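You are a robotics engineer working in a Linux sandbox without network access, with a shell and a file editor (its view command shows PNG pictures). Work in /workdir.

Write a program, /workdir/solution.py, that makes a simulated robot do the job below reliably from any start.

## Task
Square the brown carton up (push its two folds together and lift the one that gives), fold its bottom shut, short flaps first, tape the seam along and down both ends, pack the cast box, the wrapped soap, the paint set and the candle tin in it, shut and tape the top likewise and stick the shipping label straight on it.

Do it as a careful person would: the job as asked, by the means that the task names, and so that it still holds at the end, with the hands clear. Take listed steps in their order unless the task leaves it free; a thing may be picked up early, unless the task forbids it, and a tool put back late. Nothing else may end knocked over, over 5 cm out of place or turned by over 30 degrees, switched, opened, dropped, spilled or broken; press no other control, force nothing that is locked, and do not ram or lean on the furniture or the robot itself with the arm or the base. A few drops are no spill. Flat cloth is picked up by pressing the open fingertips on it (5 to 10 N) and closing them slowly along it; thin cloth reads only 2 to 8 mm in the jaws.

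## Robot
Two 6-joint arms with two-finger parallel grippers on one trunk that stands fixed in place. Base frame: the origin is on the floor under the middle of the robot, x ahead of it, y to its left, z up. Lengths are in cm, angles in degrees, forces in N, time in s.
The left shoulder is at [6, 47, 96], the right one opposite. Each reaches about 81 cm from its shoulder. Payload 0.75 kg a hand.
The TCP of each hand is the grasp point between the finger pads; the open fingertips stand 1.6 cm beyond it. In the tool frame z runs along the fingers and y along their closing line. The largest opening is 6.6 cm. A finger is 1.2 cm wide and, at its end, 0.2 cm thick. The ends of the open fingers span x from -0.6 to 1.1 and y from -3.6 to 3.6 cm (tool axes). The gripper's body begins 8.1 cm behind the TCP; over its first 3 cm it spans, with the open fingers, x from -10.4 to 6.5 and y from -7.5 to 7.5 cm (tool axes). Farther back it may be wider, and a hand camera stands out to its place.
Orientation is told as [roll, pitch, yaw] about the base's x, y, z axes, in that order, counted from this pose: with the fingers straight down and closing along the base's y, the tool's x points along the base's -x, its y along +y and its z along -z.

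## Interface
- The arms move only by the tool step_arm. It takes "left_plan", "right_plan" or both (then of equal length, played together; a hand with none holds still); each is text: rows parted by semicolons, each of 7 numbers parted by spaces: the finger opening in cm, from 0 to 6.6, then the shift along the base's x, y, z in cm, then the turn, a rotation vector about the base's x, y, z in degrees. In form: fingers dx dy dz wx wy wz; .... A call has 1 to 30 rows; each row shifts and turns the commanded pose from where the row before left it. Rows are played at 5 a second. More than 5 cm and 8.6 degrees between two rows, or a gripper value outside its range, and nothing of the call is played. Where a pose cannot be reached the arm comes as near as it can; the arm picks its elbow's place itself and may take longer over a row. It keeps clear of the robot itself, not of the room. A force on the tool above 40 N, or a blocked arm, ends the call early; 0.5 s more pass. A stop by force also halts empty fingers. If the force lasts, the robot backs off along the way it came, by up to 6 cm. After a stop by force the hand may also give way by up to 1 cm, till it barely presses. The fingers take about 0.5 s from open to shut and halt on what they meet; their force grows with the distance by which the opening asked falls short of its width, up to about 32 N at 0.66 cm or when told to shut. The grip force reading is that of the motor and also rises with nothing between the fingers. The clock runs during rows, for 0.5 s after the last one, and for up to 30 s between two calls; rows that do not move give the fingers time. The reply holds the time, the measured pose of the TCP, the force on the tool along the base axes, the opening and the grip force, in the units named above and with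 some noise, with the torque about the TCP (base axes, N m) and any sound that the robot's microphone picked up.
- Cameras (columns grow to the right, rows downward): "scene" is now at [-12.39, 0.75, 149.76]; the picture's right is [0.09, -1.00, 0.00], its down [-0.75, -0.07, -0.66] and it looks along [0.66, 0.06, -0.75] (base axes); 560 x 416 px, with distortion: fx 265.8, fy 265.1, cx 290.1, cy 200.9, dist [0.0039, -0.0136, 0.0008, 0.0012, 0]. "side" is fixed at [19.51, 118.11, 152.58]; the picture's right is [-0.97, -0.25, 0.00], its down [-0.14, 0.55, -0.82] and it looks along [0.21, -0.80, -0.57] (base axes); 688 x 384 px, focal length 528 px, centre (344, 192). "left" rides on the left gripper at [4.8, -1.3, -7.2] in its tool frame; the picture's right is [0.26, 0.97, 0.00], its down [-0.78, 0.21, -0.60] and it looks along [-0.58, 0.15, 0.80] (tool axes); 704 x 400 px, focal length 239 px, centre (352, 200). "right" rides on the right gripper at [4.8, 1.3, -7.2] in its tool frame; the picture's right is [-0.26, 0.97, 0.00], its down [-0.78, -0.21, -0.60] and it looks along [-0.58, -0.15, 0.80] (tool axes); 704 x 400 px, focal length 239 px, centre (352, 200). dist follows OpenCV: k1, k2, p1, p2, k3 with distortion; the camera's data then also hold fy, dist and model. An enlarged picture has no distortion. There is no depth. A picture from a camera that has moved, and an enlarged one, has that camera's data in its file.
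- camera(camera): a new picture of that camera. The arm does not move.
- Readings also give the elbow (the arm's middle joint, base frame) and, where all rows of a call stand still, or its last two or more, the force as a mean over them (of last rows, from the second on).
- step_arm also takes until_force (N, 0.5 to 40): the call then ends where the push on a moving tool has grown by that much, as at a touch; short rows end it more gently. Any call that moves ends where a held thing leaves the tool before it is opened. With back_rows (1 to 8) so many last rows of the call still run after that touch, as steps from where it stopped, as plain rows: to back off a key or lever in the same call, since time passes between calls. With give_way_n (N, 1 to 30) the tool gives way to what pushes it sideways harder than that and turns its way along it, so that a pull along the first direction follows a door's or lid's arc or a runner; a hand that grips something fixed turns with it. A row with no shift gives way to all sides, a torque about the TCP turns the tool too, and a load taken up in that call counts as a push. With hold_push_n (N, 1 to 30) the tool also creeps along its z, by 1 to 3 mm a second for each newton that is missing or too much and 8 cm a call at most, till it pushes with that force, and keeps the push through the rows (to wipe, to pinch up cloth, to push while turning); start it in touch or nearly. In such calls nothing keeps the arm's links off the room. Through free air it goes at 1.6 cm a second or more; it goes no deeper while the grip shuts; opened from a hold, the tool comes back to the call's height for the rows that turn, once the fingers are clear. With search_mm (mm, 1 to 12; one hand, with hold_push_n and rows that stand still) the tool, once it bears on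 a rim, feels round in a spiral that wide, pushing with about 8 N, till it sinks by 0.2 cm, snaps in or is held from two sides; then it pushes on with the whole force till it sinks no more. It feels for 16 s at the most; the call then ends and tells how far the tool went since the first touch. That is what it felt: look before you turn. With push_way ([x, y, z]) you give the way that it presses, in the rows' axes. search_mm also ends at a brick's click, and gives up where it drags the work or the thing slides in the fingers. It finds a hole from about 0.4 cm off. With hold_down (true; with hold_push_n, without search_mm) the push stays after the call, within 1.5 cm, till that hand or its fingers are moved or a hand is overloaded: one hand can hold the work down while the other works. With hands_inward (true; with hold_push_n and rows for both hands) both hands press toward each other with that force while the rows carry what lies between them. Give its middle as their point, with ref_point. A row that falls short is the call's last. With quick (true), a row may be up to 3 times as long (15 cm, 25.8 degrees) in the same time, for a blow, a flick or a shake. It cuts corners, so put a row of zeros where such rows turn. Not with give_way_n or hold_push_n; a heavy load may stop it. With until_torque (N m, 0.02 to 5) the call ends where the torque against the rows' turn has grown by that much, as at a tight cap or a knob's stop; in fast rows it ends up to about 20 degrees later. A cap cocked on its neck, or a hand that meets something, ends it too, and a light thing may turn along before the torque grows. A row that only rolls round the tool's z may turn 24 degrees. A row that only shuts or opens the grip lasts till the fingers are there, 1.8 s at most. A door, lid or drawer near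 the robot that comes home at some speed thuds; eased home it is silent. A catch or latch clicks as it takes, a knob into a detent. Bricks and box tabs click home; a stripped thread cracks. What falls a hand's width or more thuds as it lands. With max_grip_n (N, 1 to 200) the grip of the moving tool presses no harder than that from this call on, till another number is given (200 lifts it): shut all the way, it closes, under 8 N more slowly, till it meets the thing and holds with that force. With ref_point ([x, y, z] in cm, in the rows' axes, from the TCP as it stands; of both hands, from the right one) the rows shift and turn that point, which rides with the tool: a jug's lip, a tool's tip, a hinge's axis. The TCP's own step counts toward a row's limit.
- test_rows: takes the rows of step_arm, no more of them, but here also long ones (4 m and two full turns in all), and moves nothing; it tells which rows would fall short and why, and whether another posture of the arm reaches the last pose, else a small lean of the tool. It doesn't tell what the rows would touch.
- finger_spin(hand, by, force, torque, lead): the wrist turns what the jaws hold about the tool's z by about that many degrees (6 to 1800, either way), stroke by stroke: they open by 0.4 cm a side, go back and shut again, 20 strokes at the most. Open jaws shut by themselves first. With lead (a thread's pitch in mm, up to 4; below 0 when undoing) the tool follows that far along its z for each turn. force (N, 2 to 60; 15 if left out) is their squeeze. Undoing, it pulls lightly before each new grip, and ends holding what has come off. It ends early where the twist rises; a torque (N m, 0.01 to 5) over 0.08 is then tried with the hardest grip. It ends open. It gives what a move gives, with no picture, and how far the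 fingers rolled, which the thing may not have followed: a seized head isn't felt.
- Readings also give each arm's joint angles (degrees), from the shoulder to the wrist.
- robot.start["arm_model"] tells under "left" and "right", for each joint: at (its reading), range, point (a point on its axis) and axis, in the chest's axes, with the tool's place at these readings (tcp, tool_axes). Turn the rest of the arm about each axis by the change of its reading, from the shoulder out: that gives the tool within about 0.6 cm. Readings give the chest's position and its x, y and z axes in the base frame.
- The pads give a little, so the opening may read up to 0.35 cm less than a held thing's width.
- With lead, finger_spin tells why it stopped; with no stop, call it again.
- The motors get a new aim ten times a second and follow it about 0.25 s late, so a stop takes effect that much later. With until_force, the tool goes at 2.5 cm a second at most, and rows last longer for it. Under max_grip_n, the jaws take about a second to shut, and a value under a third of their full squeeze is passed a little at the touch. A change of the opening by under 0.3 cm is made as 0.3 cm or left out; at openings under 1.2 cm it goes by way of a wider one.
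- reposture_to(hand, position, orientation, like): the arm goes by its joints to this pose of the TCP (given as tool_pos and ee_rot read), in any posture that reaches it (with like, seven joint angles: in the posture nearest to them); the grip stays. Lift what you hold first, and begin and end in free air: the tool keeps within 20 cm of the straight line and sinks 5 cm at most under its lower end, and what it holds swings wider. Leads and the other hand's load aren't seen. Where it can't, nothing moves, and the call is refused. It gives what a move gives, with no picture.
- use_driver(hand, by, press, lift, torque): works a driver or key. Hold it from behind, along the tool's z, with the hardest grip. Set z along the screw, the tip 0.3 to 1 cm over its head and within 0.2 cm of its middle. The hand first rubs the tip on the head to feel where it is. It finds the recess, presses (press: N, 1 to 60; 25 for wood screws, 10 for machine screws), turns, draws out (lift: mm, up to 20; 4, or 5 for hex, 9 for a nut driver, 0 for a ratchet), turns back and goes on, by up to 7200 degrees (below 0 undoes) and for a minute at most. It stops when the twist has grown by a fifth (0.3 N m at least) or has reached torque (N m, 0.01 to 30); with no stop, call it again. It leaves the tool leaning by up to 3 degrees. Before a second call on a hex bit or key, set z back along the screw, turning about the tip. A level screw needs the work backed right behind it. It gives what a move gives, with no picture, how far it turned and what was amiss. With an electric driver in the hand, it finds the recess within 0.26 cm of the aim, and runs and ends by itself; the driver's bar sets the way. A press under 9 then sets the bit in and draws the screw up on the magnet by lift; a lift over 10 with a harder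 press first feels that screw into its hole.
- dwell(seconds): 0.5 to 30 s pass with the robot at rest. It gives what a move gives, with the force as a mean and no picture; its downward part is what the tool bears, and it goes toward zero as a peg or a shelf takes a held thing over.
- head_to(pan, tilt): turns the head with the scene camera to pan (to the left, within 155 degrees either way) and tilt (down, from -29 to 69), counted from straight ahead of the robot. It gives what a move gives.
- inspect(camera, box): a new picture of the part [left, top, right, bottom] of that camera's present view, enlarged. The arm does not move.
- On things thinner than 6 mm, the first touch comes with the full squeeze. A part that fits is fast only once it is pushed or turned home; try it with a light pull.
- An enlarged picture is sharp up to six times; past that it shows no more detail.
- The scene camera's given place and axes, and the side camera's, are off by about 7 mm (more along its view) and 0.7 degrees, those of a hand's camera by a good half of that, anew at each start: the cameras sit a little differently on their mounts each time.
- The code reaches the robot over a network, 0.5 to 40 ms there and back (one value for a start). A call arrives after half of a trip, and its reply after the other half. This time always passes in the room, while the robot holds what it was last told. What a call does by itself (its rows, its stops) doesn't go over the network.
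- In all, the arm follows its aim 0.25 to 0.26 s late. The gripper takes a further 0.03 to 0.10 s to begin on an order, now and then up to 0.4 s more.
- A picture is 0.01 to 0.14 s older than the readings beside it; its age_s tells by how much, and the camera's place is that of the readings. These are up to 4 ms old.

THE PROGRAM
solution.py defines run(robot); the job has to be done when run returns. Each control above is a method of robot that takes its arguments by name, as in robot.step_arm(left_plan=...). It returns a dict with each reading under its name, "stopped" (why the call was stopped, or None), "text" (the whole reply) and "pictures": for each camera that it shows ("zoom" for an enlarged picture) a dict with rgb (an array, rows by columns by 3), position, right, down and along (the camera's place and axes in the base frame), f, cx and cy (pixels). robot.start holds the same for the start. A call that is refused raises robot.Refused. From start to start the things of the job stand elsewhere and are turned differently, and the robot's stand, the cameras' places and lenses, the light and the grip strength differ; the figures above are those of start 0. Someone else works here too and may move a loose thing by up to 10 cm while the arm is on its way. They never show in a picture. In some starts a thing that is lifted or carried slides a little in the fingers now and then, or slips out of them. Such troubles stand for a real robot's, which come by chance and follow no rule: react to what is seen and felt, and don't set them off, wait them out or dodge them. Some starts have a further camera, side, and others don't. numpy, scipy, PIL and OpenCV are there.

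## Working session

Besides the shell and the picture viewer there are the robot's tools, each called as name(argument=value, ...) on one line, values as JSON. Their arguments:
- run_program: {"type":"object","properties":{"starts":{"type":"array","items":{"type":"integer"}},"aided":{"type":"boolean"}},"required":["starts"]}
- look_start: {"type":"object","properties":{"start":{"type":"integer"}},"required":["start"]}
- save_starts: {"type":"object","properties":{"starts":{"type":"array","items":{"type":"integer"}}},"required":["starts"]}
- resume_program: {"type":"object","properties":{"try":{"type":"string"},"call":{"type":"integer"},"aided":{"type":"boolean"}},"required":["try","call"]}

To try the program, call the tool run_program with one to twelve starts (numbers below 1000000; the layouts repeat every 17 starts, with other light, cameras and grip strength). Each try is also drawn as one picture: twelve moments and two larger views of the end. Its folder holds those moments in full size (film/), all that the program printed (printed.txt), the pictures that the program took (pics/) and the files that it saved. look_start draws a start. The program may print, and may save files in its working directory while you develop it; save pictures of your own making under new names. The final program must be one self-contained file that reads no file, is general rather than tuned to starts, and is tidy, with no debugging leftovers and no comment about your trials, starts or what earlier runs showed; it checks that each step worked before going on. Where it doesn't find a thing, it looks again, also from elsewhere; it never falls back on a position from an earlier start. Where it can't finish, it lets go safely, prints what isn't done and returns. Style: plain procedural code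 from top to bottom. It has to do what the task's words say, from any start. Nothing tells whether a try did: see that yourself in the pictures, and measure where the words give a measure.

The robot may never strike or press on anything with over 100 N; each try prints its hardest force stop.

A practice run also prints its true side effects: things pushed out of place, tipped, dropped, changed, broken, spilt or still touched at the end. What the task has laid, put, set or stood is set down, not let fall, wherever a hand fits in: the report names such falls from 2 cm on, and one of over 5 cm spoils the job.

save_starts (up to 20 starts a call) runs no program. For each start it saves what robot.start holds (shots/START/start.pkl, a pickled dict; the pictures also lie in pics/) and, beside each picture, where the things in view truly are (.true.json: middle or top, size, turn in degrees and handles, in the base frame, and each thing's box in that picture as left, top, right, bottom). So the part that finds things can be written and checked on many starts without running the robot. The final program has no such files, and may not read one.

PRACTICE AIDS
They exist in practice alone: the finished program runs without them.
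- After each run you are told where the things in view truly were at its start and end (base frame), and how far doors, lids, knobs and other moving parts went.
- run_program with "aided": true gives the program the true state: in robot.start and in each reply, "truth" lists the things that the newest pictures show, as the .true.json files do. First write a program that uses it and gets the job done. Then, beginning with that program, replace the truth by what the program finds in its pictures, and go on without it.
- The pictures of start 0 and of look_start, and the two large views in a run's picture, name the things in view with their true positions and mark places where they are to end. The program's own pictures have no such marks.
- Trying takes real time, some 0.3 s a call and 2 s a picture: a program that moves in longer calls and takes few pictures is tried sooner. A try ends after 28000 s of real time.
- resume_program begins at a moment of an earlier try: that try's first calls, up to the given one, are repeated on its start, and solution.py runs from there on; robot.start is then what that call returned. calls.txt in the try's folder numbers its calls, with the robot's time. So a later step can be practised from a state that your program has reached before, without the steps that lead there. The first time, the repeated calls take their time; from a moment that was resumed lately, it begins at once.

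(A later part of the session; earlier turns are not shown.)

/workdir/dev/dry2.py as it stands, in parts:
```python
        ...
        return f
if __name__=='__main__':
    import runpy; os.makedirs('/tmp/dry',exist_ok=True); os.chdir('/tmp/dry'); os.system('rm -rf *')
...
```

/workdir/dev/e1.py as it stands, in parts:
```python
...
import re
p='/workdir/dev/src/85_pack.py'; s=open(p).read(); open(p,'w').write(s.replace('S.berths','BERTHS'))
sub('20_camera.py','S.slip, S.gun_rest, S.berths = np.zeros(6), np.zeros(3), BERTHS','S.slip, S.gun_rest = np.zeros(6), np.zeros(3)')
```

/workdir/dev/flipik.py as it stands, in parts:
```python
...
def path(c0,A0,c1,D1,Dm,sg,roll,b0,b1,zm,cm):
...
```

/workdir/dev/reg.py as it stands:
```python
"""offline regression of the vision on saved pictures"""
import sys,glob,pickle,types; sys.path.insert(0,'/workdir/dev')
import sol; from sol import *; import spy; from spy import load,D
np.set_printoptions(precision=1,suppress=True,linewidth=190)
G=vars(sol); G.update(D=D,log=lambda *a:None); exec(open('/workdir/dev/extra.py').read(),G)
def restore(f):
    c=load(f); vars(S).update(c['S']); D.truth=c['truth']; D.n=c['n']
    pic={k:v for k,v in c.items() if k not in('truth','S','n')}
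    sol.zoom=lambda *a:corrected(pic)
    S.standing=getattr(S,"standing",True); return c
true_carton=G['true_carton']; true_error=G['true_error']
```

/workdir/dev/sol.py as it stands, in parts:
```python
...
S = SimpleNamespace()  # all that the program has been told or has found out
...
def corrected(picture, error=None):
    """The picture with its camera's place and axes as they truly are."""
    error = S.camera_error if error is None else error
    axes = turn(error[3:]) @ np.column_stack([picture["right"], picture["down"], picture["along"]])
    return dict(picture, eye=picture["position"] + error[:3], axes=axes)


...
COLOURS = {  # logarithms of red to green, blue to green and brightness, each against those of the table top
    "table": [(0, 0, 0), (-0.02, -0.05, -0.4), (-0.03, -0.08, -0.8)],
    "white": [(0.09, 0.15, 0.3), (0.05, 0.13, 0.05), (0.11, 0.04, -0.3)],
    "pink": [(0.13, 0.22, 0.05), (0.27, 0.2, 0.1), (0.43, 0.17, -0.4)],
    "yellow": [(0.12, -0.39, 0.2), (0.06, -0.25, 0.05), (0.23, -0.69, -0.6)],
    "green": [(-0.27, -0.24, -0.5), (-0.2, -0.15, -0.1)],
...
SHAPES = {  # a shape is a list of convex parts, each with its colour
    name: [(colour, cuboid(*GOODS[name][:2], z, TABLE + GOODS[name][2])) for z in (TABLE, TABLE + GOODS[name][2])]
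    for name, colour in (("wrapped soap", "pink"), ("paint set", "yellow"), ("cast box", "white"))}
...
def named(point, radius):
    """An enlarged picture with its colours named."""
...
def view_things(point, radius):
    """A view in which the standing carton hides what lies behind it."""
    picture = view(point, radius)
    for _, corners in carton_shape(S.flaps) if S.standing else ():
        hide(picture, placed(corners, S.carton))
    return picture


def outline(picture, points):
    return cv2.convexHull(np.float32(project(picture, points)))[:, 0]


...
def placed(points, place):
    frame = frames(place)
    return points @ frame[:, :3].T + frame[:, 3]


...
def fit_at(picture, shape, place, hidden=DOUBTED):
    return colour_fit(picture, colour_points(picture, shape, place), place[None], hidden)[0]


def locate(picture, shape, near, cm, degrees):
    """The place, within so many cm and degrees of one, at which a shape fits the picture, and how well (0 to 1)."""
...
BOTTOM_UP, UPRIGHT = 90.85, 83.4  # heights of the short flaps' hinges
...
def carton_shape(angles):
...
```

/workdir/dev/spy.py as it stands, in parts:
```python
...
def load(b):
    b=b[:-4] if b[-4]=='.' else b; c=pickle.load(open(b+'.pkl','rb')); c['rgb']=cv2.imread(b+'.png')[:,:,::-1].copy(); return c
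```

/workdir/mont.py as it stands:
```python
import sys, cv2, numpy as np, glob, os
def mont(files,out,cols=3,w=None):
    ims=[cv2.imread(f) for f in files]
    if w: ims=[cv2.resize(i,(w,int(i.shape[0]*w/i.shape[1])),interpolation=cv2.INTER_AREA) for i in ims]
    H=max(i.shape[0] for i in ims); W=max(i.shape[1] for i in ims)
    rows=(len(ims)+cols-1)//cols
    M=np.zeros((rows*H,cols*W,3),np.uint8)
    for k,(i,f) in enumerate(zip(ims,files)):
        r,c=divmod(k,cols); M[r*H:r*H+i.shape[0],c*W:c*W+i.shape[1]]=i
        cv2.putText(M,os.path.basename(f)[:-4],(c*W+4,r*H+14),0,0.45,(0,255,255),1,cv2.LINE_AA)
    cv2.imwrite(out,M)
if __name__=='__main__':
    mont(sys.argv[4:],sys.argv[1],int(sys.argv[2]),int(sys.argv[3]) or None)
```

```bash
cd /workdir; sed -n 215,340p dev/src/40_see.py; cat > /tmp/ov.py <<'EOF'
"""ov.py RUN pic:flapsleft:flapsright ... : locate carton in a final run's picture (uncalibrated camera)"""
import sys,json; sys.path.insert(0,'/workdir/dev')
import sol; from sol import *
np.set_printoptions(precision=1,suppress=True)
def pic(run,n):
    f='/workdir/runs/%s/pics/%03d_zoom'%(run,n); j=json.load(open(f+'.json'))
    p={k:(np.array(v) if isinstance(v,list) else v) for k,v in j.items()}
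    p['rgb']=cv2.imread(f+'.png')[...,::-1].copy(); return corrected(p,np.zeros(6))
S.table_tone=np.array([-0.08,-0.18,5.25])
if __name__=='__main__':
  run=sys.argv[1]; outs=[]
  for a in sys.argv[2:]:
    n,l,r,sh=map(int,a.split(':')); p=pic(run,n); sol.zoom=lambda *a:p
    P=named((0,0,0),0); P['colours'][P['colours']==list(COLOURS).index('dark')]=255
    shape=carton_shape(dict(hinge=UPRIGHT,short=sh,left=l,right=r))
    place,fit=locate(P,shape,np.array([39,-7,155.]),12,25); print(n,place,'%.2f'%fit)
EOF
python3 /tmp/ov.py 092_start343 408:-56:0:0 411:-56:0:0 424:-56:0:90 433:-20:0:90 459:-10:0:90 487:0:0:90
```

```text
    stride, parts = 12 if inner else 5, colour_points(picture, shape, place)
    plain = inner and len({colour for colour, _ in shape}) == 1
    if plain and len(shape) > 1:
        (length, width, _), middle = np.ptp(shape[0][1], axis=0), shape[0][1][:, 2].mean()
        parts.append(("not " + shape[0][0], np.array([(u * (length / 2 + 2), v * (width / 2 + 2), middle) for u, v in RING])))
    place = best_of(around(place, cm, max(1, min(cm / 14, size / 6)), degrees, min(stride, degrees / 2)),
                    lambda places: colour_fit(picture, parts, places))
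    parts = colour_points(picture, shape, place)
    if plain:
        parts += rim_points(picture, shape, place)[1:]
    place = best_of(around(place, 1.5, 0.5, min(stride, degrees), stride / 4), lambda places: colour_fit(picture, parts, places, IGNORED))
    twist = min(70 / size, degrees / 2)
    for step, count in ((0.2, 5), (0.06, 3)):
        points, ways = edge_points(picture, shape, place, inner)
        place = best_of(around(place, step * count, step, step * count * twist, step * twist),
                        lambda places: edge_fit(picture, points, ways, places) + 0.5 * colour_fit(picture, parts, places, IGNORED))
    return place, fit_at(picture, shape, place)


def look_over_table():
    """Find the near edge of the table and the foot of the leaflet's board."""
    picture = view((50, -8, TABLE), 36)
    xs = np.arange(20, 90, 0.5)
    ys = np.arange(-50, 30, 0.5)
    pixels = pixels_at(picture, grid((0,), ys, (TABLE,)), grid(xs, (0,), (0,)))
    bare = cv2.remap(picture["bare"], *pixels, cv2.INTER_NEAREST).mean(axis=1)
    board = np.isin(cv2.remap(picture["colours"], *pixels, cv2.INTER_NEAREST), (1, 2))
    edge = xs[np.argmax(bare > 0.08)]
    row = np.argmax((board.mean(axis=1) > 0.3) & (xs > edge + 30) | (xs == xs[-1]))
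    foot, middle = xs[row] - 1, np.median(ys[board[row:row + 4].any(axis=0)]) if board[row].any() else 0
    for i, top in enumerate((80, 86, 92, 101)):
        S.blocks["leaflet", i] = ((foot + 20 + 3.8 * i, middle, 0), 20, 25, top)
    S.table_x = (edge if edge > 24 else 18, foot)
    log('table', S.table_x, middle, D.truth.get('leaflet', {}).get('centre'))  #dev


def note(name, place):
    S.places[name] = place
    S.taken.discard(name)
    for i, (u, v, length, width, height) in enumerate(FOOTPRINTS[name]):
        S.blocks[name, i] = ((*spot(place, u, v, 0)[:2], place[2]), length / 2, width / 2, TABLE + height)


def forget(name):
    del S.places[name]
    S.taken.add(name)
    S.blocks = {key: block for key, block in S.blocks.items() if key[0] != name}


LYING = {"feeder": (1, 0, 60), "tape gun": (-1, 30, 60), "paint set": (-1, 0, 90), "candle tin": (1, 0, 0),
         "wrapped soap": (1, 0, 90), "cast box": (1, 0, 90)}  # side of the table, usual heading and its range


def survey(side, last=()):
    """Find all that lies on one side of the table, each thing outside the earlier ones; tells what is missing."""
    middle, missing = np.mean(S.table_x), []
    picture = view_things((middle + 1, 30 * side - 6, TABLE + 2), 27)
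    table = cv2.convexHull(cv2.findNonZero(picture["bare"]))
    for name, (on_side, heading, degrees) in sorted(LYING.items(), key=lambda item: item[0] in last):
        if on_side == side and name not in S.taken:
            if name == "cast box":
                picture["colours"][cv2.fillConvexPoly(0 * picture["bare"], table, 1) == 0] = 255
                hide(picture, grid((S.table_x[1], 95), (-60, 60), (TABLE,)))
            place, fit = locate(picture, SHAPES[name], (middle, 30 * side - 6, heading), 30, degrees)
            log('  saw', name, place, round(float(fit), 2), true_error(name, place))  #dev
            if fit < 0.55:
                missing.append(name)
                continue
            note(name, place)
            for _, corners in SHAPES[name]:
                hide(picture, placed(corners, place))
    return missing


def survey_again(side):
    """Survey a side; where something is missing, again with the hands parked and then with the head turned that way."""
    missing = survey(side)
    if missing:
        park()
        missing = survey(side, missing)
    if missing:
        aim_head(25 * side, 48)
        missing = survey(side, missing)
        aim_head(*HEAD)
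    if set(missing) - set(S.places):
        raise Trouble("I do not find the " + ", ".join(missing))


def look_again(name):
    """Find a thing anew, first near its last place."""
    before = S.places[name]
    for cm, degrees in ((2, 8), (12, 40)):
        picture = view_things(spot(before, 0, 0, TABLE + 2), cm + (7 if name in GOODS else 15))
        place, fit = locate(picture, SHAPES[name], before, cm, min(degrees, LYING[name][2]))
        log('  again', name, place, true_error(name, place), '%.2f' % fit)  #dev
        if fit > 0.6:
            if fit > 0.8 or fit_at(picture, SHAPES[name], before) < fit - 0.06:  # else too little of it shows
                note(name, place)
            return
    park()
    survey_again(LYING[name][0])


def check_things():
    """Look again for each thing that does not show at its place."""
    picture = view_things((np.mean(S.table_x) - 4, -6, TABLE), 34)
    for name, place in list(S.places.items()):
        if fit_at(picture, SHAPES[name], place, hidden=(1, 1)) < 0.55:
            log('  check', name, true_error(name, place))  #dev
            look_again(name)


def come_to(name, poses_at):
    """Bring a hand to a pose at a thing and look again from there, as it may have been moved meanwhile."""
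    for _ in range(3):
        before = S.places[name]
        travel(**poses_at(before))
        look_again(name)
        if not moved(S.places[name], before):
            return


408 [ 39.9  -9.4 165.7] 0.90
411 [ 39.9  -9.4 165.4] 0.85
424 [ 40.3  -9.9 166.9] 0.96
433 [ 41.5  -6.6 170.1] 0.63
459 [ 39.7  -4.4 160.9] 0.96
487 [ 40.2  -9.1 139.4] 0.80
```

```bash
cd /workdir; cat > solution.py <<'EOF'
import numpy as np, cv2
def run(robot):
    s=robot.start
    for k in s:
        if k.startswith(('left_','right_')) and 'joint' not in k: print(k,s[k])
    print(s.get('text'))
    r=robot.inspect(camera='scene',box=[190,130,430,310])
    for t in r['truth']:
        if 'carton' in str(t) or 'feeder' in str(t): print(t)
EOF
```

```text
(no output)
```

resume_program(try="092_start343", call=384, aided=true)

```text
start 343: the program ran to its end; ended at 758 s after 1 calls; force stops 1, the hardest at 49 N; side effects: order carton is still touched; order carton back is still touched; order carton front top is still touched; order label feed is still touched; order carton back top is still touched; order candle does not stay where it was left; picture: runs/093_start343/film.png
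truly, at the start (base frame, cm): brown carton middle [39.5, -15.3, 74.2], turned -64.0 degrees; cast box middle [30.8, 26.5, 75.5], turned 46.0 degrees; brown carton inside top [35.7, -17.2, 81.8], turned -64.0 degrees; wrapped soap middle [28.6, 10.8, 75.3], turned -73.0 degrees; paint set middle [23.4, -33.4, 75.6], turned -103.0 degrees; candle tin middle [41.3, 27.5, 75.8], turned -148.0 degrees; shipping label middle [40.7, 11.0, 81.5], turned -126.0 degrees; label feeder middle [42.8, 9.5, 77.7], turned -126.0 degrees; brown carton left bottom flap middle [30.5, -15.7, 74.8], turned to 0.0 degrees (shut 90.0, open 0.0); brown carton front bottom flap middle [31.7, -19.1, 74.2], turned to 0.0 degrees (shut 90.0, open 0.0); brown carton left wall middle [37.9, -12.2, 74.8], turned to 2.0 degrees (shut 90.0, open 0.0); brown carton left top flap middle [45.4, -8.6, 74.8], turned to 0.0 degrees (shut 90.0, open 0.0); brown carton back bottom flap middle [38.2, -32.6, 75.1], turned to 0.0 degrees (shut 90.0, open 0.0); brown carton back wall middle [46.0, -28.8, 75.1], turned to 178.0 degrees (shut 90.0, open 0.0); brown carton front top flap middle [47.2, -11.6, 74.2], turned to 0.0 degrees (shut 90.0, open 0.0); brown carton right bottom flap middle [40.1, -35.6, 74.4], turned to -0.0 degrees (shut 90.0, open 0.0)
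truly, at the end (base frame, cm): brown carton middle [39.6, -14.7, 79.5], turned 166.0 degrees; cast box middle [44.1, -9.4, 76.5], turned 76.0 degrees; brown carton inside top [41.4, -7.4, 75.1], turned 166.0 degrees; wrapped soap middle [37.4, -9.7, 76.4], turned -102.0 degrees; paint set middle [42.3, -8.7, 79.4], turned -107.0 degrees; candle tin middle [39.5, -2.2, 76.6], turned 103.0 degrees; shipping label middle [40.7, 11.3, 81.5], turned -127.0 degrees; brown carton front top flap middle [39.7, -14.3, 88.2], turned to 1.7 degrees (shut 90.0, open 0.0); brown carton back wall middle [42.9, 0.3, 79.0], turned to 91.5 degrees (shut 90.0, open 0.0); brown carton back top flap middle [43.5, 2.5, 87.0], turned to -30.3 degrees (shut 90.0, open 0.0); label feeder middle [42.7, 9.7, 77.7], turned -127.0 degrees; brown carton back bottom flap middle [42.0, -3.6, 74.3], turned to 90.0 degrees (shut 90.0, open 0.0); brown carton left top flap middle [48.4, -8.9, 84.2], turned to 82.2 degrees (shut 90.0, open 0.0); brown carton front bottom flap middle [40.4, -11.1, 74.6], turned to 90.0 degrees (shut 90.0, open 0.0); brown carton right top flap middle [34.1, -5.2, 83.1], turned to 98.6 degrees (shut 90.0, open 0.0); brown carton left bottom flap middle [48.3, -9.2, 74.8], turned to 89.7 degrees (shut 90.0, open 0.0)
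truly, parts that move: brown carton left bottom flap turns from 90 (shut) to 0 (open) degrees: 0 at the start, -1.1 to 170.1 on the way, 89.7 at the end; brown carton front bottom flap turns from 90 (shut) to 0 (open) degrees: 0 at the start, 0 to 90.6 on the way, 90 at the end; brown carton left wall turns from 90 (shut) to 0 (open) degrees: 2 at the start, 2 to 135 on the way, 88.5 at the end; brown carton left top flap turns from 90 (shut) to 0 (open) degrees: 0 at the start, -1.5 to 137.9 on the way, 82.2 at the end; brown carton back bottom flap turns from 90 (shut) to 0 (open) degrees: 0 at the start, 0 to 90.5 on the way, 90 at the end; brown carton back wall turns from 90 (shut) to 0 (open) degrees: 178 at the start, 45 to 178 on the way, 91.5 at the end; brown carton front top flap turns from 90 (shut) to 0 (open) degrees: 0 at the start, -1.7 to 2.8 on the way, 1.7 at the end; brown carton right bottom flap turns from 90 (shut) to 0 (open) degrees: -0 at the start, -1.6 to 166.9 on the way, 89.7 at the end
 -39.61, 122.79]
right joints allow a turn about the tool's z of: [280.0, -60.0]
chest position: [-0.01, -0.01, 96.02]
chest axes: [[1.0, 0.0, 0.0001], [0.0, 1.0, 0.0001], [-0.0001, -0.0001, 1.0]]
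head pan, tilt: [-0.1, 41.9]
stops so far: 1, the hardest at 49 N
stopped in row 20 (right hand): the force on the tool passed its limit at 49 N (the readings are from after the stop); the commanded pose is now the measured one
{'name': 'brown carton', 'centre': [39.6, -14.7, 79.5], 'size': [22.0, 9.6, 0.4], 'yaw': 166.0, 'tilt': 92, 'foot_top_z': [74.7, 84.3]}
{'name': 'brown carton inside', 'top': [41.4, -7.4, 75.1], 'size': [20.8, 13.8], 'yaw': 166.0}
{'name': 'brown carton front top flap', 'centre': [39.7, -14.3, 88.2], 'handles': [[39.7, -14.1, 91.1]], 'moves': 'turns', 'axis': [-0.97, 0.24, 0.0], 'pivot': [39.6, -14.5, 84.4], 'now': 1.7, 'shut_open': [90.0, 0.0]}
{'name': 'brown carton back wall', 'centre': [42.9, 0.3, 79.0], 'moves': 'turns', 'axis': [-0.01, -0.04, -1.0], 'pivot': [32.2, 2.8, 79.0], 'now': 91.5, 'shut_open': [90.0, 0.0]}
{'name': 'brown carton back top flap', 'centre': [43.5, 2.5, 87.0], 'handles': [[43.9, 4.0, 89.5]], 'moves': 'turns', 'axis': [0.97, -0.24, 0.0], 'pivot': [43.0, 0.5, 83.8], 'now': -30.3, 'shut_open': [90.0, 0.0]}
{'name': 'label feeder', 'centre': [42.7, 9.7, 77.7], 'size': [12.0, 11.8, 7.5], 'yaw': -127.0, 'tilt': 0, 'foot_top_z': [74.0, 81.5]}
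{'name': 'brown carton back bottom flap', 'centre': [42.0, -3.6, 74.3], 'handles': [[37.8, -5.6, 74.4]], 'moves': 'turns', 'axis': [-0.97, 0.24, 0.0], 'pivot': [42.9, 0.1, 74.2], 'now': 90.0, 'shut_open': [90.0, 0.0]}
{'name': 'brown carton left top flap', 'centre': [48.4, -8.9, 84.2], 'handles': [[45.6, -8.2, 84.6]], 'moves': 'turns', 'axis': [-0.22, -0.98, 0.04], 'pivot': [52.1, -9.7, 83.7], 'now': 82.2, 'shut_open': [90.0, 0.0]}
{'name': 'brown carton front bottom flap', 'centre': [40.4, -11.1, 74.6], 'handles': [[44.6, -9.1, 74.5]], 'moves': 'turns', 'axis': [0.97, -0.24, 0.0], 'pivot': [39.5, -14.8, 74.7], 'now': 90.0, 'shut_open': [90.0, 0.0]}
{'name': 'brown carton right top flap', 'centre': [34.1, -5.2, 83.1], 'handles': [[37.0, -5.8, 82.7]], 'moves': 'turns', 'axis': [0.22, 0.98, -0.04], 'pivot': [30.4, -4.3, 83.7], 'now': 98.6, 'shut_open': [90.0, 0.0]}
{'name': 'brown carton left bottom flap', 'centre': [48.3, -9.2, 74.8], 'handles': [[45.9, -6.2, 74.7]], 'moves': 'turns', 'axis': [0.22, 0.98, -0.04], 'pivot': [52.1, -10.0, 74.8], 'now': 89.7, 'shut_open': [90.0, 0.0]}
```

```bash
cd /workdir; head -30 runs/093_start343/printed.txt | cut -c1-300; ls runs/093_start343/pics | tail -5; python3 mont.py v/a.png 2 700 runs/093_start343/pics/*zoom.png runs/093_start343/pics/*side.png 2>&1 | tail -1
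```

```text
left_tool_pos [45.59, 1.86, 83.55]
left_ee_rot [-1.1, -46.2, -98.1]
left_force [1.4, 1.5, 3.1]
left_torque [0.08, 0.32, -0.11]
left_width 6.59
left_gripper_force 0.1
left_elbow [26.99, 31.6, 112.1]
right_tool_pos [40.65, -16.21, 86.24]
right_ee_rot [-0.5, -44.6, 71.9]
right_force [3.3, -0.7, -6.4]
right_torque [-0.1, -0.04, 0.1]
right_width 6.59
right_gripper_force 0.0
right_elbow [18.82, -39.61, 122.79]
clock: 758.3
left_tool_pos: [45.59, 1.86, 83.55]
left_ee_rot: [-1.1, -46.2, -98.1]
left_force: [1.4, 1.5, 3.1]
left_torque: [0.08, 0.32, -0.11]
left_width: 6.59
left_gripper_force: 0.1
left_joint angles: [36.3, 47.1, 0.0, 72.3, 55.5, 51.5, -95.1]
left_elbow: [26.99, 31.6, 112.1]
right_tool_pos: [40.65, -16.21, 86.24]
right_ee_rot: [-0.5, -44.6, 71.9]
right_force: [3.3, -0.7, -6.4]
right_torque: [-0.1, -0.04, 0.1]
right_width: 6.59
right_gripper_force: 0.0
right_joint angles: [30.2, 17.7, 0.0, 120.3, 79.8, 27.9, -110.9]
428_zoom.json
428_zoom.png
AttributeError: 'NoneType' object has no attribute 'shape'
```

View /workdir/v/a.png

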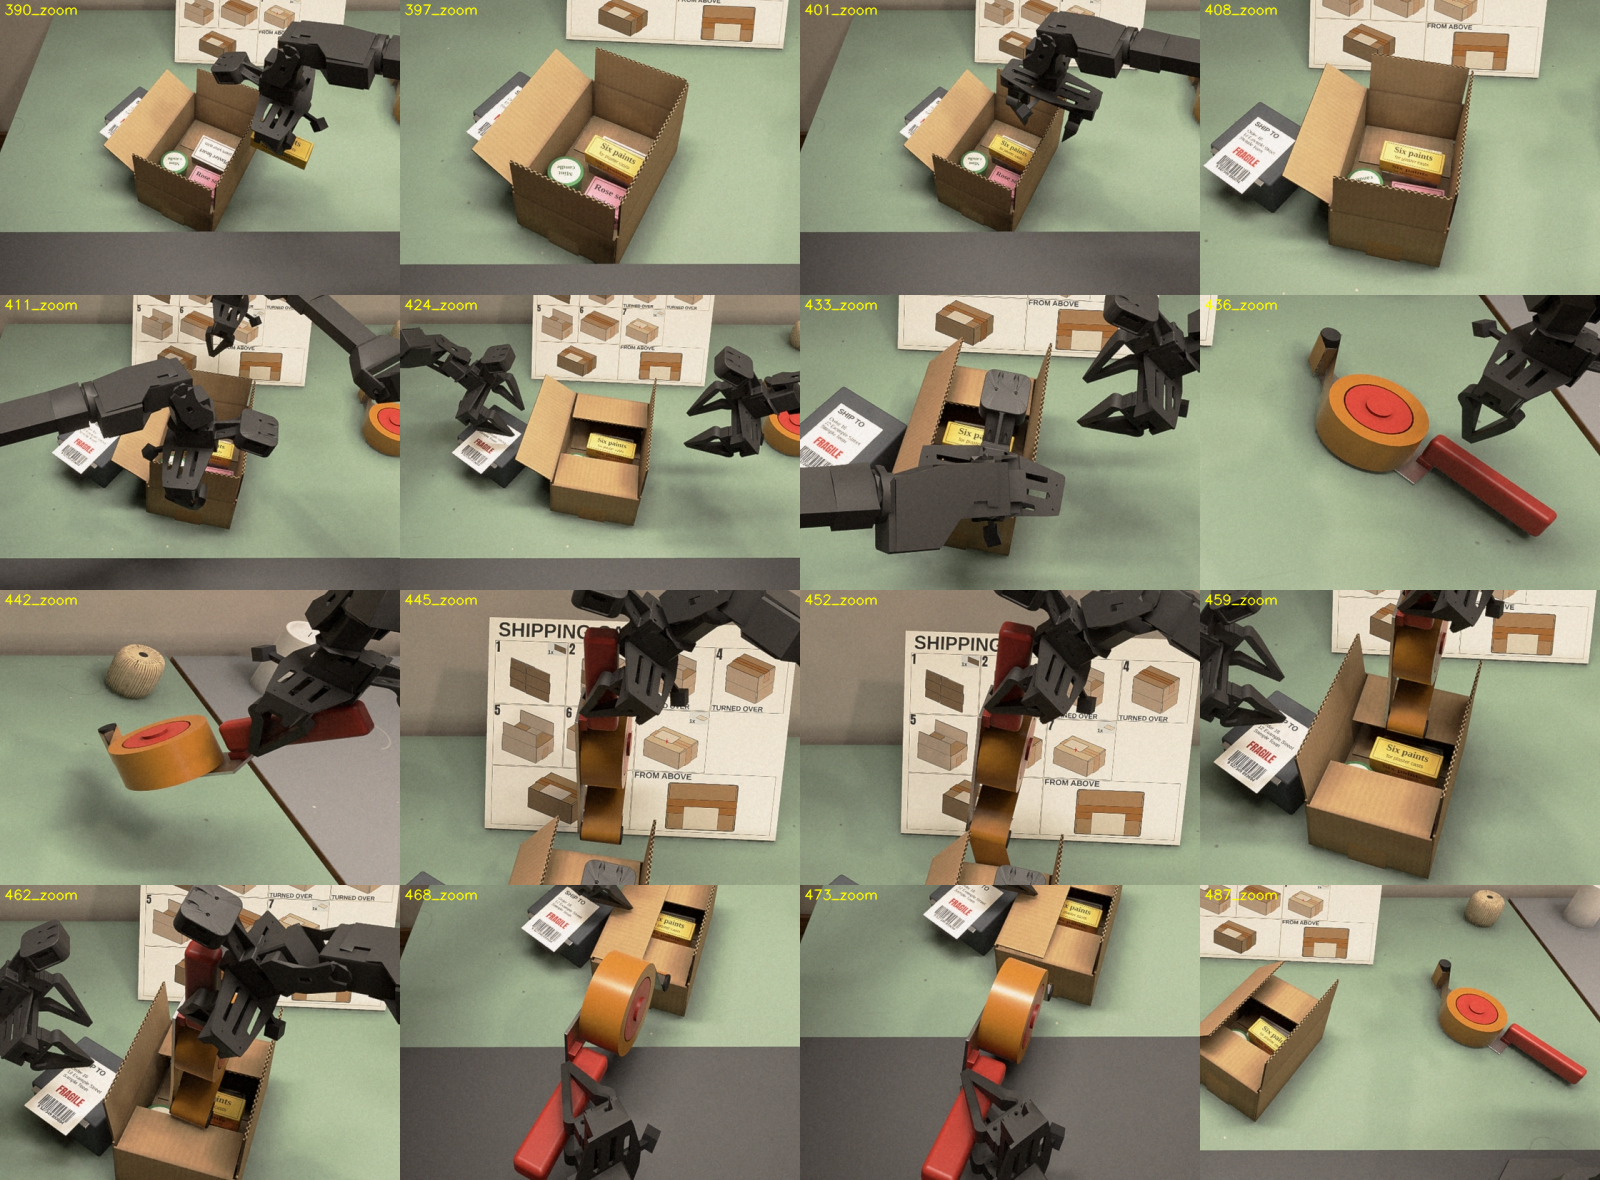

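```bash
cd /workdir; for s in 289 273 274 275 276 277 280 282 284 286 287 288; do ./lgs 091_start$s 6 7 | grep -E "cand \[|pain \[|creased|right l\(" | cut -c1-200 | sed -E 's/l e\(.*w([0-9.]+) r e\(.*w([0-9.]+)/w \1 \2/; s/\| .*//; s/l\([0-9.,-]+\) e/e/; s/r\([0-9.,-]+\) e/e/'; echo; done
```

```text
347 wrap [ 3.4 2.65 76. ] 7 pain [-1.8 1.35 79.2 ] 7 cand [ 2.4 -4.45 76.4 ] 6 cast [-3.2 1.55 76.2 ] 7
366 creased w 1.1 1.0 ltf=169 rtf=168 
374 right e(0.3,-0.1,-0.3) F(-2,6,1) e(0.5,0.4,1.5) F(-1,-0,14) ftf=91 ktf=-30 ltf=100 rtf=99 

423 pain [-0.99 1.33 79. ] 9 wrap [ 3.38 2.93 76. ] 7 cast [-3.56 1.69 76.3 ] 9 cand [ 3.04 -4.49 76.5 ] 6
442 creased w 1.0 3.4 ltf=138 rtf=172 lw=87 rw=87 
450 right e(0.9,0.6,-0.4) F(-2,11,2) e(0.5,0.2,1.5) F(-0,-1,17) ftf=90 ktf=-32 ltf=90 rtf=99 

283 cast [-3.47 1.67 76.2 ] 8 cand [ 2.9 -4.77 76.5 ] 6 pain [-1.81 1.24 79.1 ] 8 wrap [ 3.52 2.51 76. ] 7
302 creased w 1.1 3.5 ltf=138 rtf=170 
310 right e(0.9,0.6,-0.2) F(-2,8,0) e(0.8,0.4,2.0) F(-0,-1,18) ftf=90 ktf=-30 ltf=90 rtf=99 

388 pain [-1.61 1.64 79.1 ] 8 cast [-3.4 1.53 76.2 ] 8 cand [ 2.86 -4.1 76.5 ] 7 wrap [ 3.15 3. 76. ] 7
407 creased w 1.1 3.4 ltf=138 rtf=169 
415 right e(1.0,0.9,-0.5) F(1,8,2) e(0.7,0.5,1.6) F(0,0,14) ftf=90 ktf=-30 ltf=90 rtf=98 

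266 cast [-3.73 2.11 76.3 ] 8 pain [-1.33 1.39 79. ] 8 cand [ 2.56 -4.34 76.5 ] 6 wrap [ 3. 2.51 76. ] 7
285 creased w 1.1 3.4 ltf=138 rtf=171 
293 right e(0.6,0.4,-0.1) F(-3,10,2) e(0.6,0.5,1.6) F(2,1,15) ftf=90 ktf=-30 ltf=90 rtf=99 

260 cand [ 3.16 -4.38 76.5 ] 7 cast [-3.26 1.83 76.2 ] 8 pain [-1.78 1.57 79.1 ] 8 wrap [ 3.39 2.69 76. ] 7
279 creased w 1.1 3.2 ltf=138 rtf=170 
287 right e(0.7,0.6,-0.2) F(-3,12,1) e(0.6,0.3,1.6) F(-1,-0,17) ftf=90 ktf=-29 ltf=90 rtf=99 

269 wrap [ 3.46 2.65 76. ] 8 pain [-2.02 1.29 79.2 ] 7 cast [-3.09 1.56 76.2 ] 7 cand [ 2.91 -4.66 76.5 ] 7
288 creased w 1.1 1.0 ltf=171 rtf=166 
296 right e(0.5,0.1,0.0) F(-3,8,1) e(0.7,0.4,1.9) F(-1,2,15) ftf=91 ktf=-30 ltf=101 rtf=98 

299 wrap [ 2.9 2.45 76. ] 6 pain [-1.3 1.35 79. ] 10 cast [-3.9 1.25 76.3 ] 10 cand [ 2.8 -4.15 76.5 ] 7
319 creased w 1.0 3.6 ltf=138 rtf=170 
327 right e(0.0,-0.4,-0.1) F(-4,5,1) e(0.5,0.3,1.3) F(-4,-1,18) ftf=91 ktf=-42 ltf=98 rtf=100 
430 creased w 1.1 3.2 ftf=82 ltf=138 rtf=172 
440 right e(-1.8,1.9,-0.3) F(0,-0,1) e(0.9,0.7,1.6) F(-2,1,24) ftf=91 ltf=99 rtf=104 

280 pain [-1.61 1.18 79.1 ] 7 wrap [ 3.02 2.8 76. ] 6 cand [ 2.5 -4. 76.5] 6 cast [-3.38 2.91 76.2 ] 7
299 creased w 1.1 3.4 ltf=138 rtf=167 
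307 right e(0.5,0.1,-0.0) F(-0,6,2) e(0.6,0.5,1.8) F(-2,1,17) ftf=90 ktf=-30 ltf=92 rtf=97 

259 wrap [ 3.3 2.01 76. ] 7 cast [-3.19 1.19 76.2 ] 7 pain [-0.99 1.23 79.1 ] 7 cand [ 2.91 -4.6 76.5 ] 7
278 creased w 1.1 3.4 ltf=138 rtf=169 
286 right e(0.9,0.4,0.0) F(-1,8,1) e(0.6,0.4,1.4) F(-0,-0,16) ftf=90 ktf=-28 ltf=90 rtf=98 

285 cand [ 2.3 -4.65 76.5 ] 6 wrap [ 2.9 2.25 76. ] 6 pain [-2. 1.05 79.5 ] 6 cast [-4.4 1.25 76.2 ] 0
312 creased w 1.0 3.5 ltf=138 rtf=171 
320 right e(0.8,0.4,-0.0) F(-2,8,1) e(0.5,0.4,1.7) F(-0,1,17) ftf=90 ktf=-30 ltf=90 rtf=99 

260 wrap [ 3.36 2.66 76. ] 7 cand [ 2.81 -4.64 76.5 ] 7 pain [-1.25 1.06 79.1 ] 8 cast [-3.51 2.13 76.3 ] 8
279 creased w 1.1 3.3 ltf=138 rtf=171 
285 right e(0.8,0.7,-0.3) F(-2,10,1) e(0.6,0.4,1.6) F(1,0,13) ftf=90 ktf=-30 ltf=90 rtf=99 
```

View /workdir/runs/093_start343/pics/428_zoom.png

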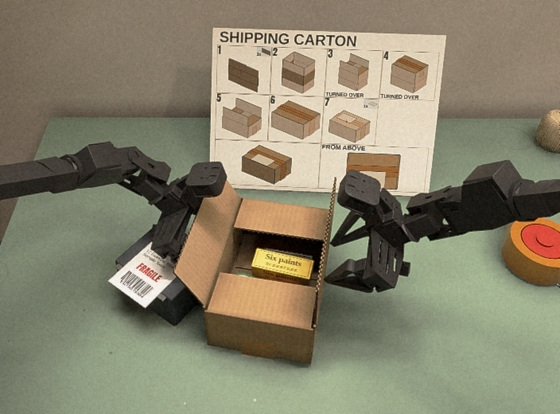

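```bash
cd /workdir; tail -75 runs/092_start350/calls.txt | awk '{printf "%s:%s:%s ", $1,$2,substr($4,1,5)}'; echo; ls runs/092_start350/pics/*zoom.png | xargs -n1 basename | cut -c1-3 | tr '\n' ' '; echo; ./lgs 091_start282 1 6 | grep -i "paint\|==" | cut -c1-160
```

```text
281:597.6:inspe 282:602.0:step_ 283:604.6:step_ 284:605.6:step_ 285:610.6:step_ 286:614.5:step_ 287:614.6:inspe 288:615.2:inspe 289:621.5:step_ 290:621.5:inspe 291:623.1:step_ 292:625.1:step_ 293:626.6:step_ 294:628.2:step_ 295:634.0:step_ 296:637.9:step_ 297:638.0:inspe 298:639.6:step_ 299:643.0:step_ 300:645.6:step_ 301:646.7:step_ 302:648.1:step_ 303:652.5:step_ 304:652.5:inspe 305:652.8:inspe 306:657.2:step_ 307:657.2:inspe 308:661.8:step_ 309:664.0:step_ 310:664.9:step_ 311:670.0:step_ 312:674.4:step_ 313:674.5:inspe 314:675.1:inspe 315:675.3:test_ 316:675.4:test_ 317:675.4:test_ 318:675.5:test_ 319:675.5:test_ 320:675.5:test_ 321:675.6:test_ 322:675.6:test_ 323:675.7:test_ 324:675.8:test_ 325:675.8:test_ 326:675.9:test_ 327:675.9:test_ 328:675.9:test_ 329:676.0:test_ 330:676.0:test_ 331:679.4:step_ 332:679.4:inspe 333:681.2:step_ 334:683.1:step_ 335:684.9:step_ 336:687.1:step_ 337:688.4:step_ 338:689.4:step_ 339:692.8:step_ 340:693.6:step_ 341:693.6:inspe 342:694.2:inspe 343:694.4:inspe 344:694.8:test_ 345:694.8:test_ 346:694.8:test_ 347:694.9:test_ 348:694.9:test_ 349:695.0:test_ 350:695.9:step_ 351:696.9:step_ 352:697.8:step_ 353:699.2:step_ 354:700.1:step_ 355:701.1:step_ 
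004 005 008 009 011 012 015 016 018 019 022 023 025 026 029 030 033 034 035 036 039 046 048 052 055 056 066 076 083 103 117 119 120 123 132 133 136 150 152 153 162 166 172 176 183 192 193 195 202 216 218 219 220 222 235 236 237 255 268 269 275 282 283 287 295 303 304 306 312 313 317 324 330 331 333 341 348 349 352 358 359 377 387 388 389 
 27 == 1 finding the things and making room t=35 wall=101
 30 saw paint set [ 21.1 -46.71 -85.48] 0.74 err [-0.9 -0.31 -0.48]
 44 == 2 squaring the carton up t=61 wall=160
 81 == 3 standing it on end t=153 wall=310
 94 == 4 shutting and taping the bottom t=186 wall=365
184 == 5 turning it over t=397 wall=742
199 == 6 packing t=436 wall=807
285 again paint set [ 21.06 -46.75 -85.8 ] err [-0.94 -0.35 -0.8 ] 0.68
299 == 7 shutting and taping the top t=667 wall=1128
```

View /workdir/runs/092_start350/film.png

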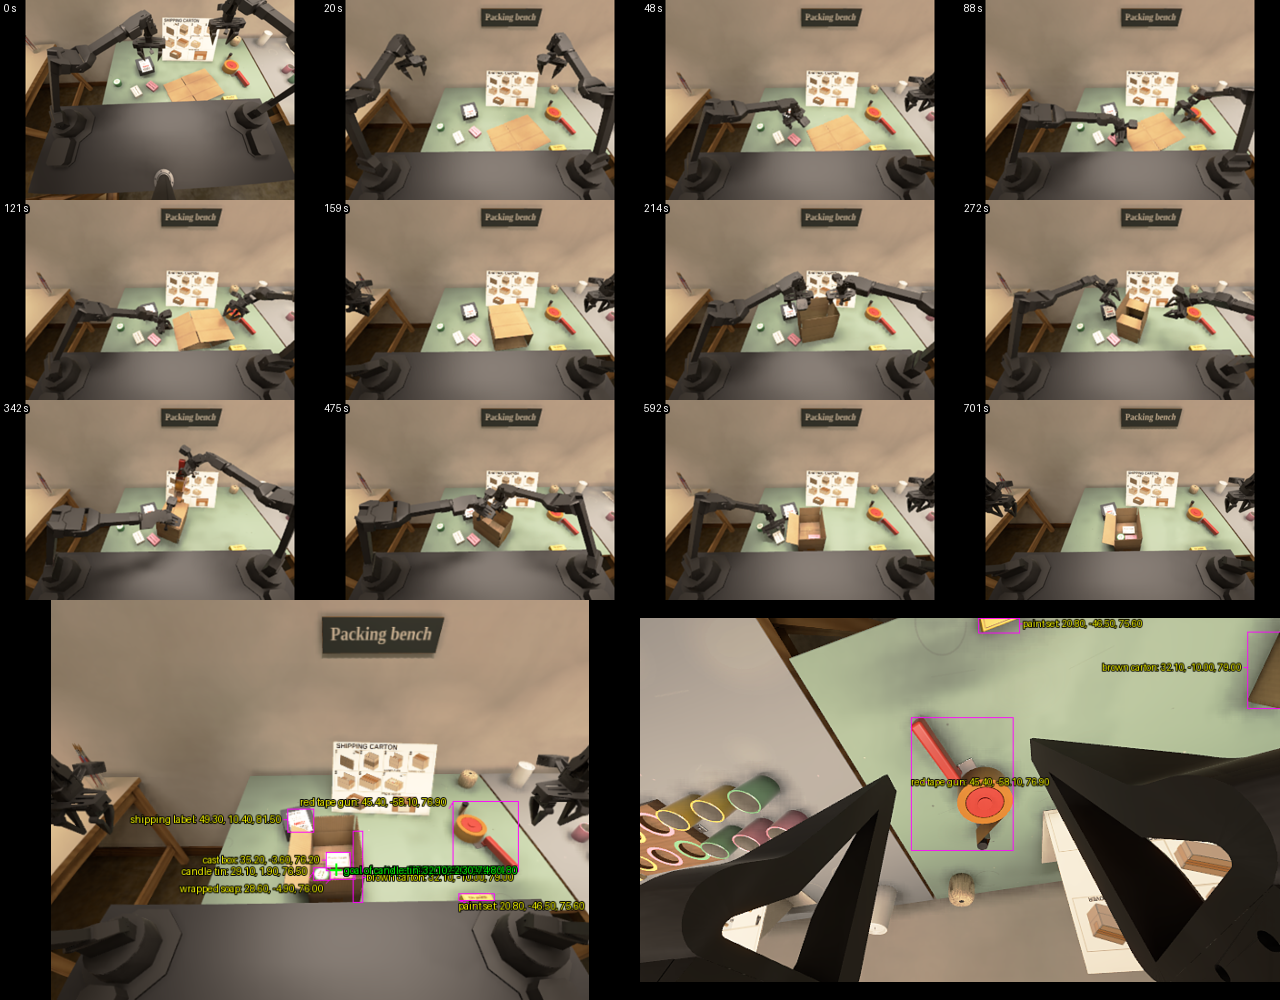

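```bash
cd /workdir; ls runs/091_start282/my | grep -E "^(030|285|28[0-9])" | head; cat > /tmp/pf.py <<'EOF'
import sys; sys.path.insert(0,'/workdir/dev')
from reg import *
f=sys.argv[1]; c=restore(f); name='paint set'
P=view_things((0,0,0),0)
t=D.truth[name]; tp=np.array([*t['centre'][:2],t['yaw']])
place,fit=locate(P,SHAPES[name],tp+(0.3,0.3,2),2,8); print(place,fit,tp,fit_at(P,SHAPES[name],tp),S.camera_error)
im=P['rgb'][...,::-1].copy(); k=2; im=cv2.resize(im,None,fx=k,fy=k); im2=im.copy()
for pl,col in((place,(0,0,255)),(tp,(255,0,0))):
    for _,cs in SHAPES[name]: cv2.polylines(im,[np.int32(outline(P,placed(cs,pl))*k)],True,col,1)
pal=np.zeros((256,3),np.uint8); pal[:9]=[(120,200,120),(255,255,255),(200,150,255),(0,255,255),(0,120,0),(40,90,150),(0,140,255),(0,0,255),(40,40,40)]; pal[255]=(128,0,128)
cv2.imwrite('v/a.png',np.hstack([im,cv2.resize(pal[P['colours']],None,fx=k,fy=k,interpolation=0)])[:,:])
EOF
python3 /tmp/pf.py $(ls runs/091_start282/my/285*.png)
```

```text
030_z_named-view.pkl
030_z_named-view.png
282_z_named-view.pkl
282_z_named-view.png
283_z_named-view.pkl
283_z_named-view.png
285_z_named-view.pkl
285_z_named-view.png
[ 21.1 -46.8 -86.2] 0.7064102 [ 22.  -46.4 -85. ] 0.6110482 [-0.7  0.2  0.5 -0.2  0.4 -0.6]
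```

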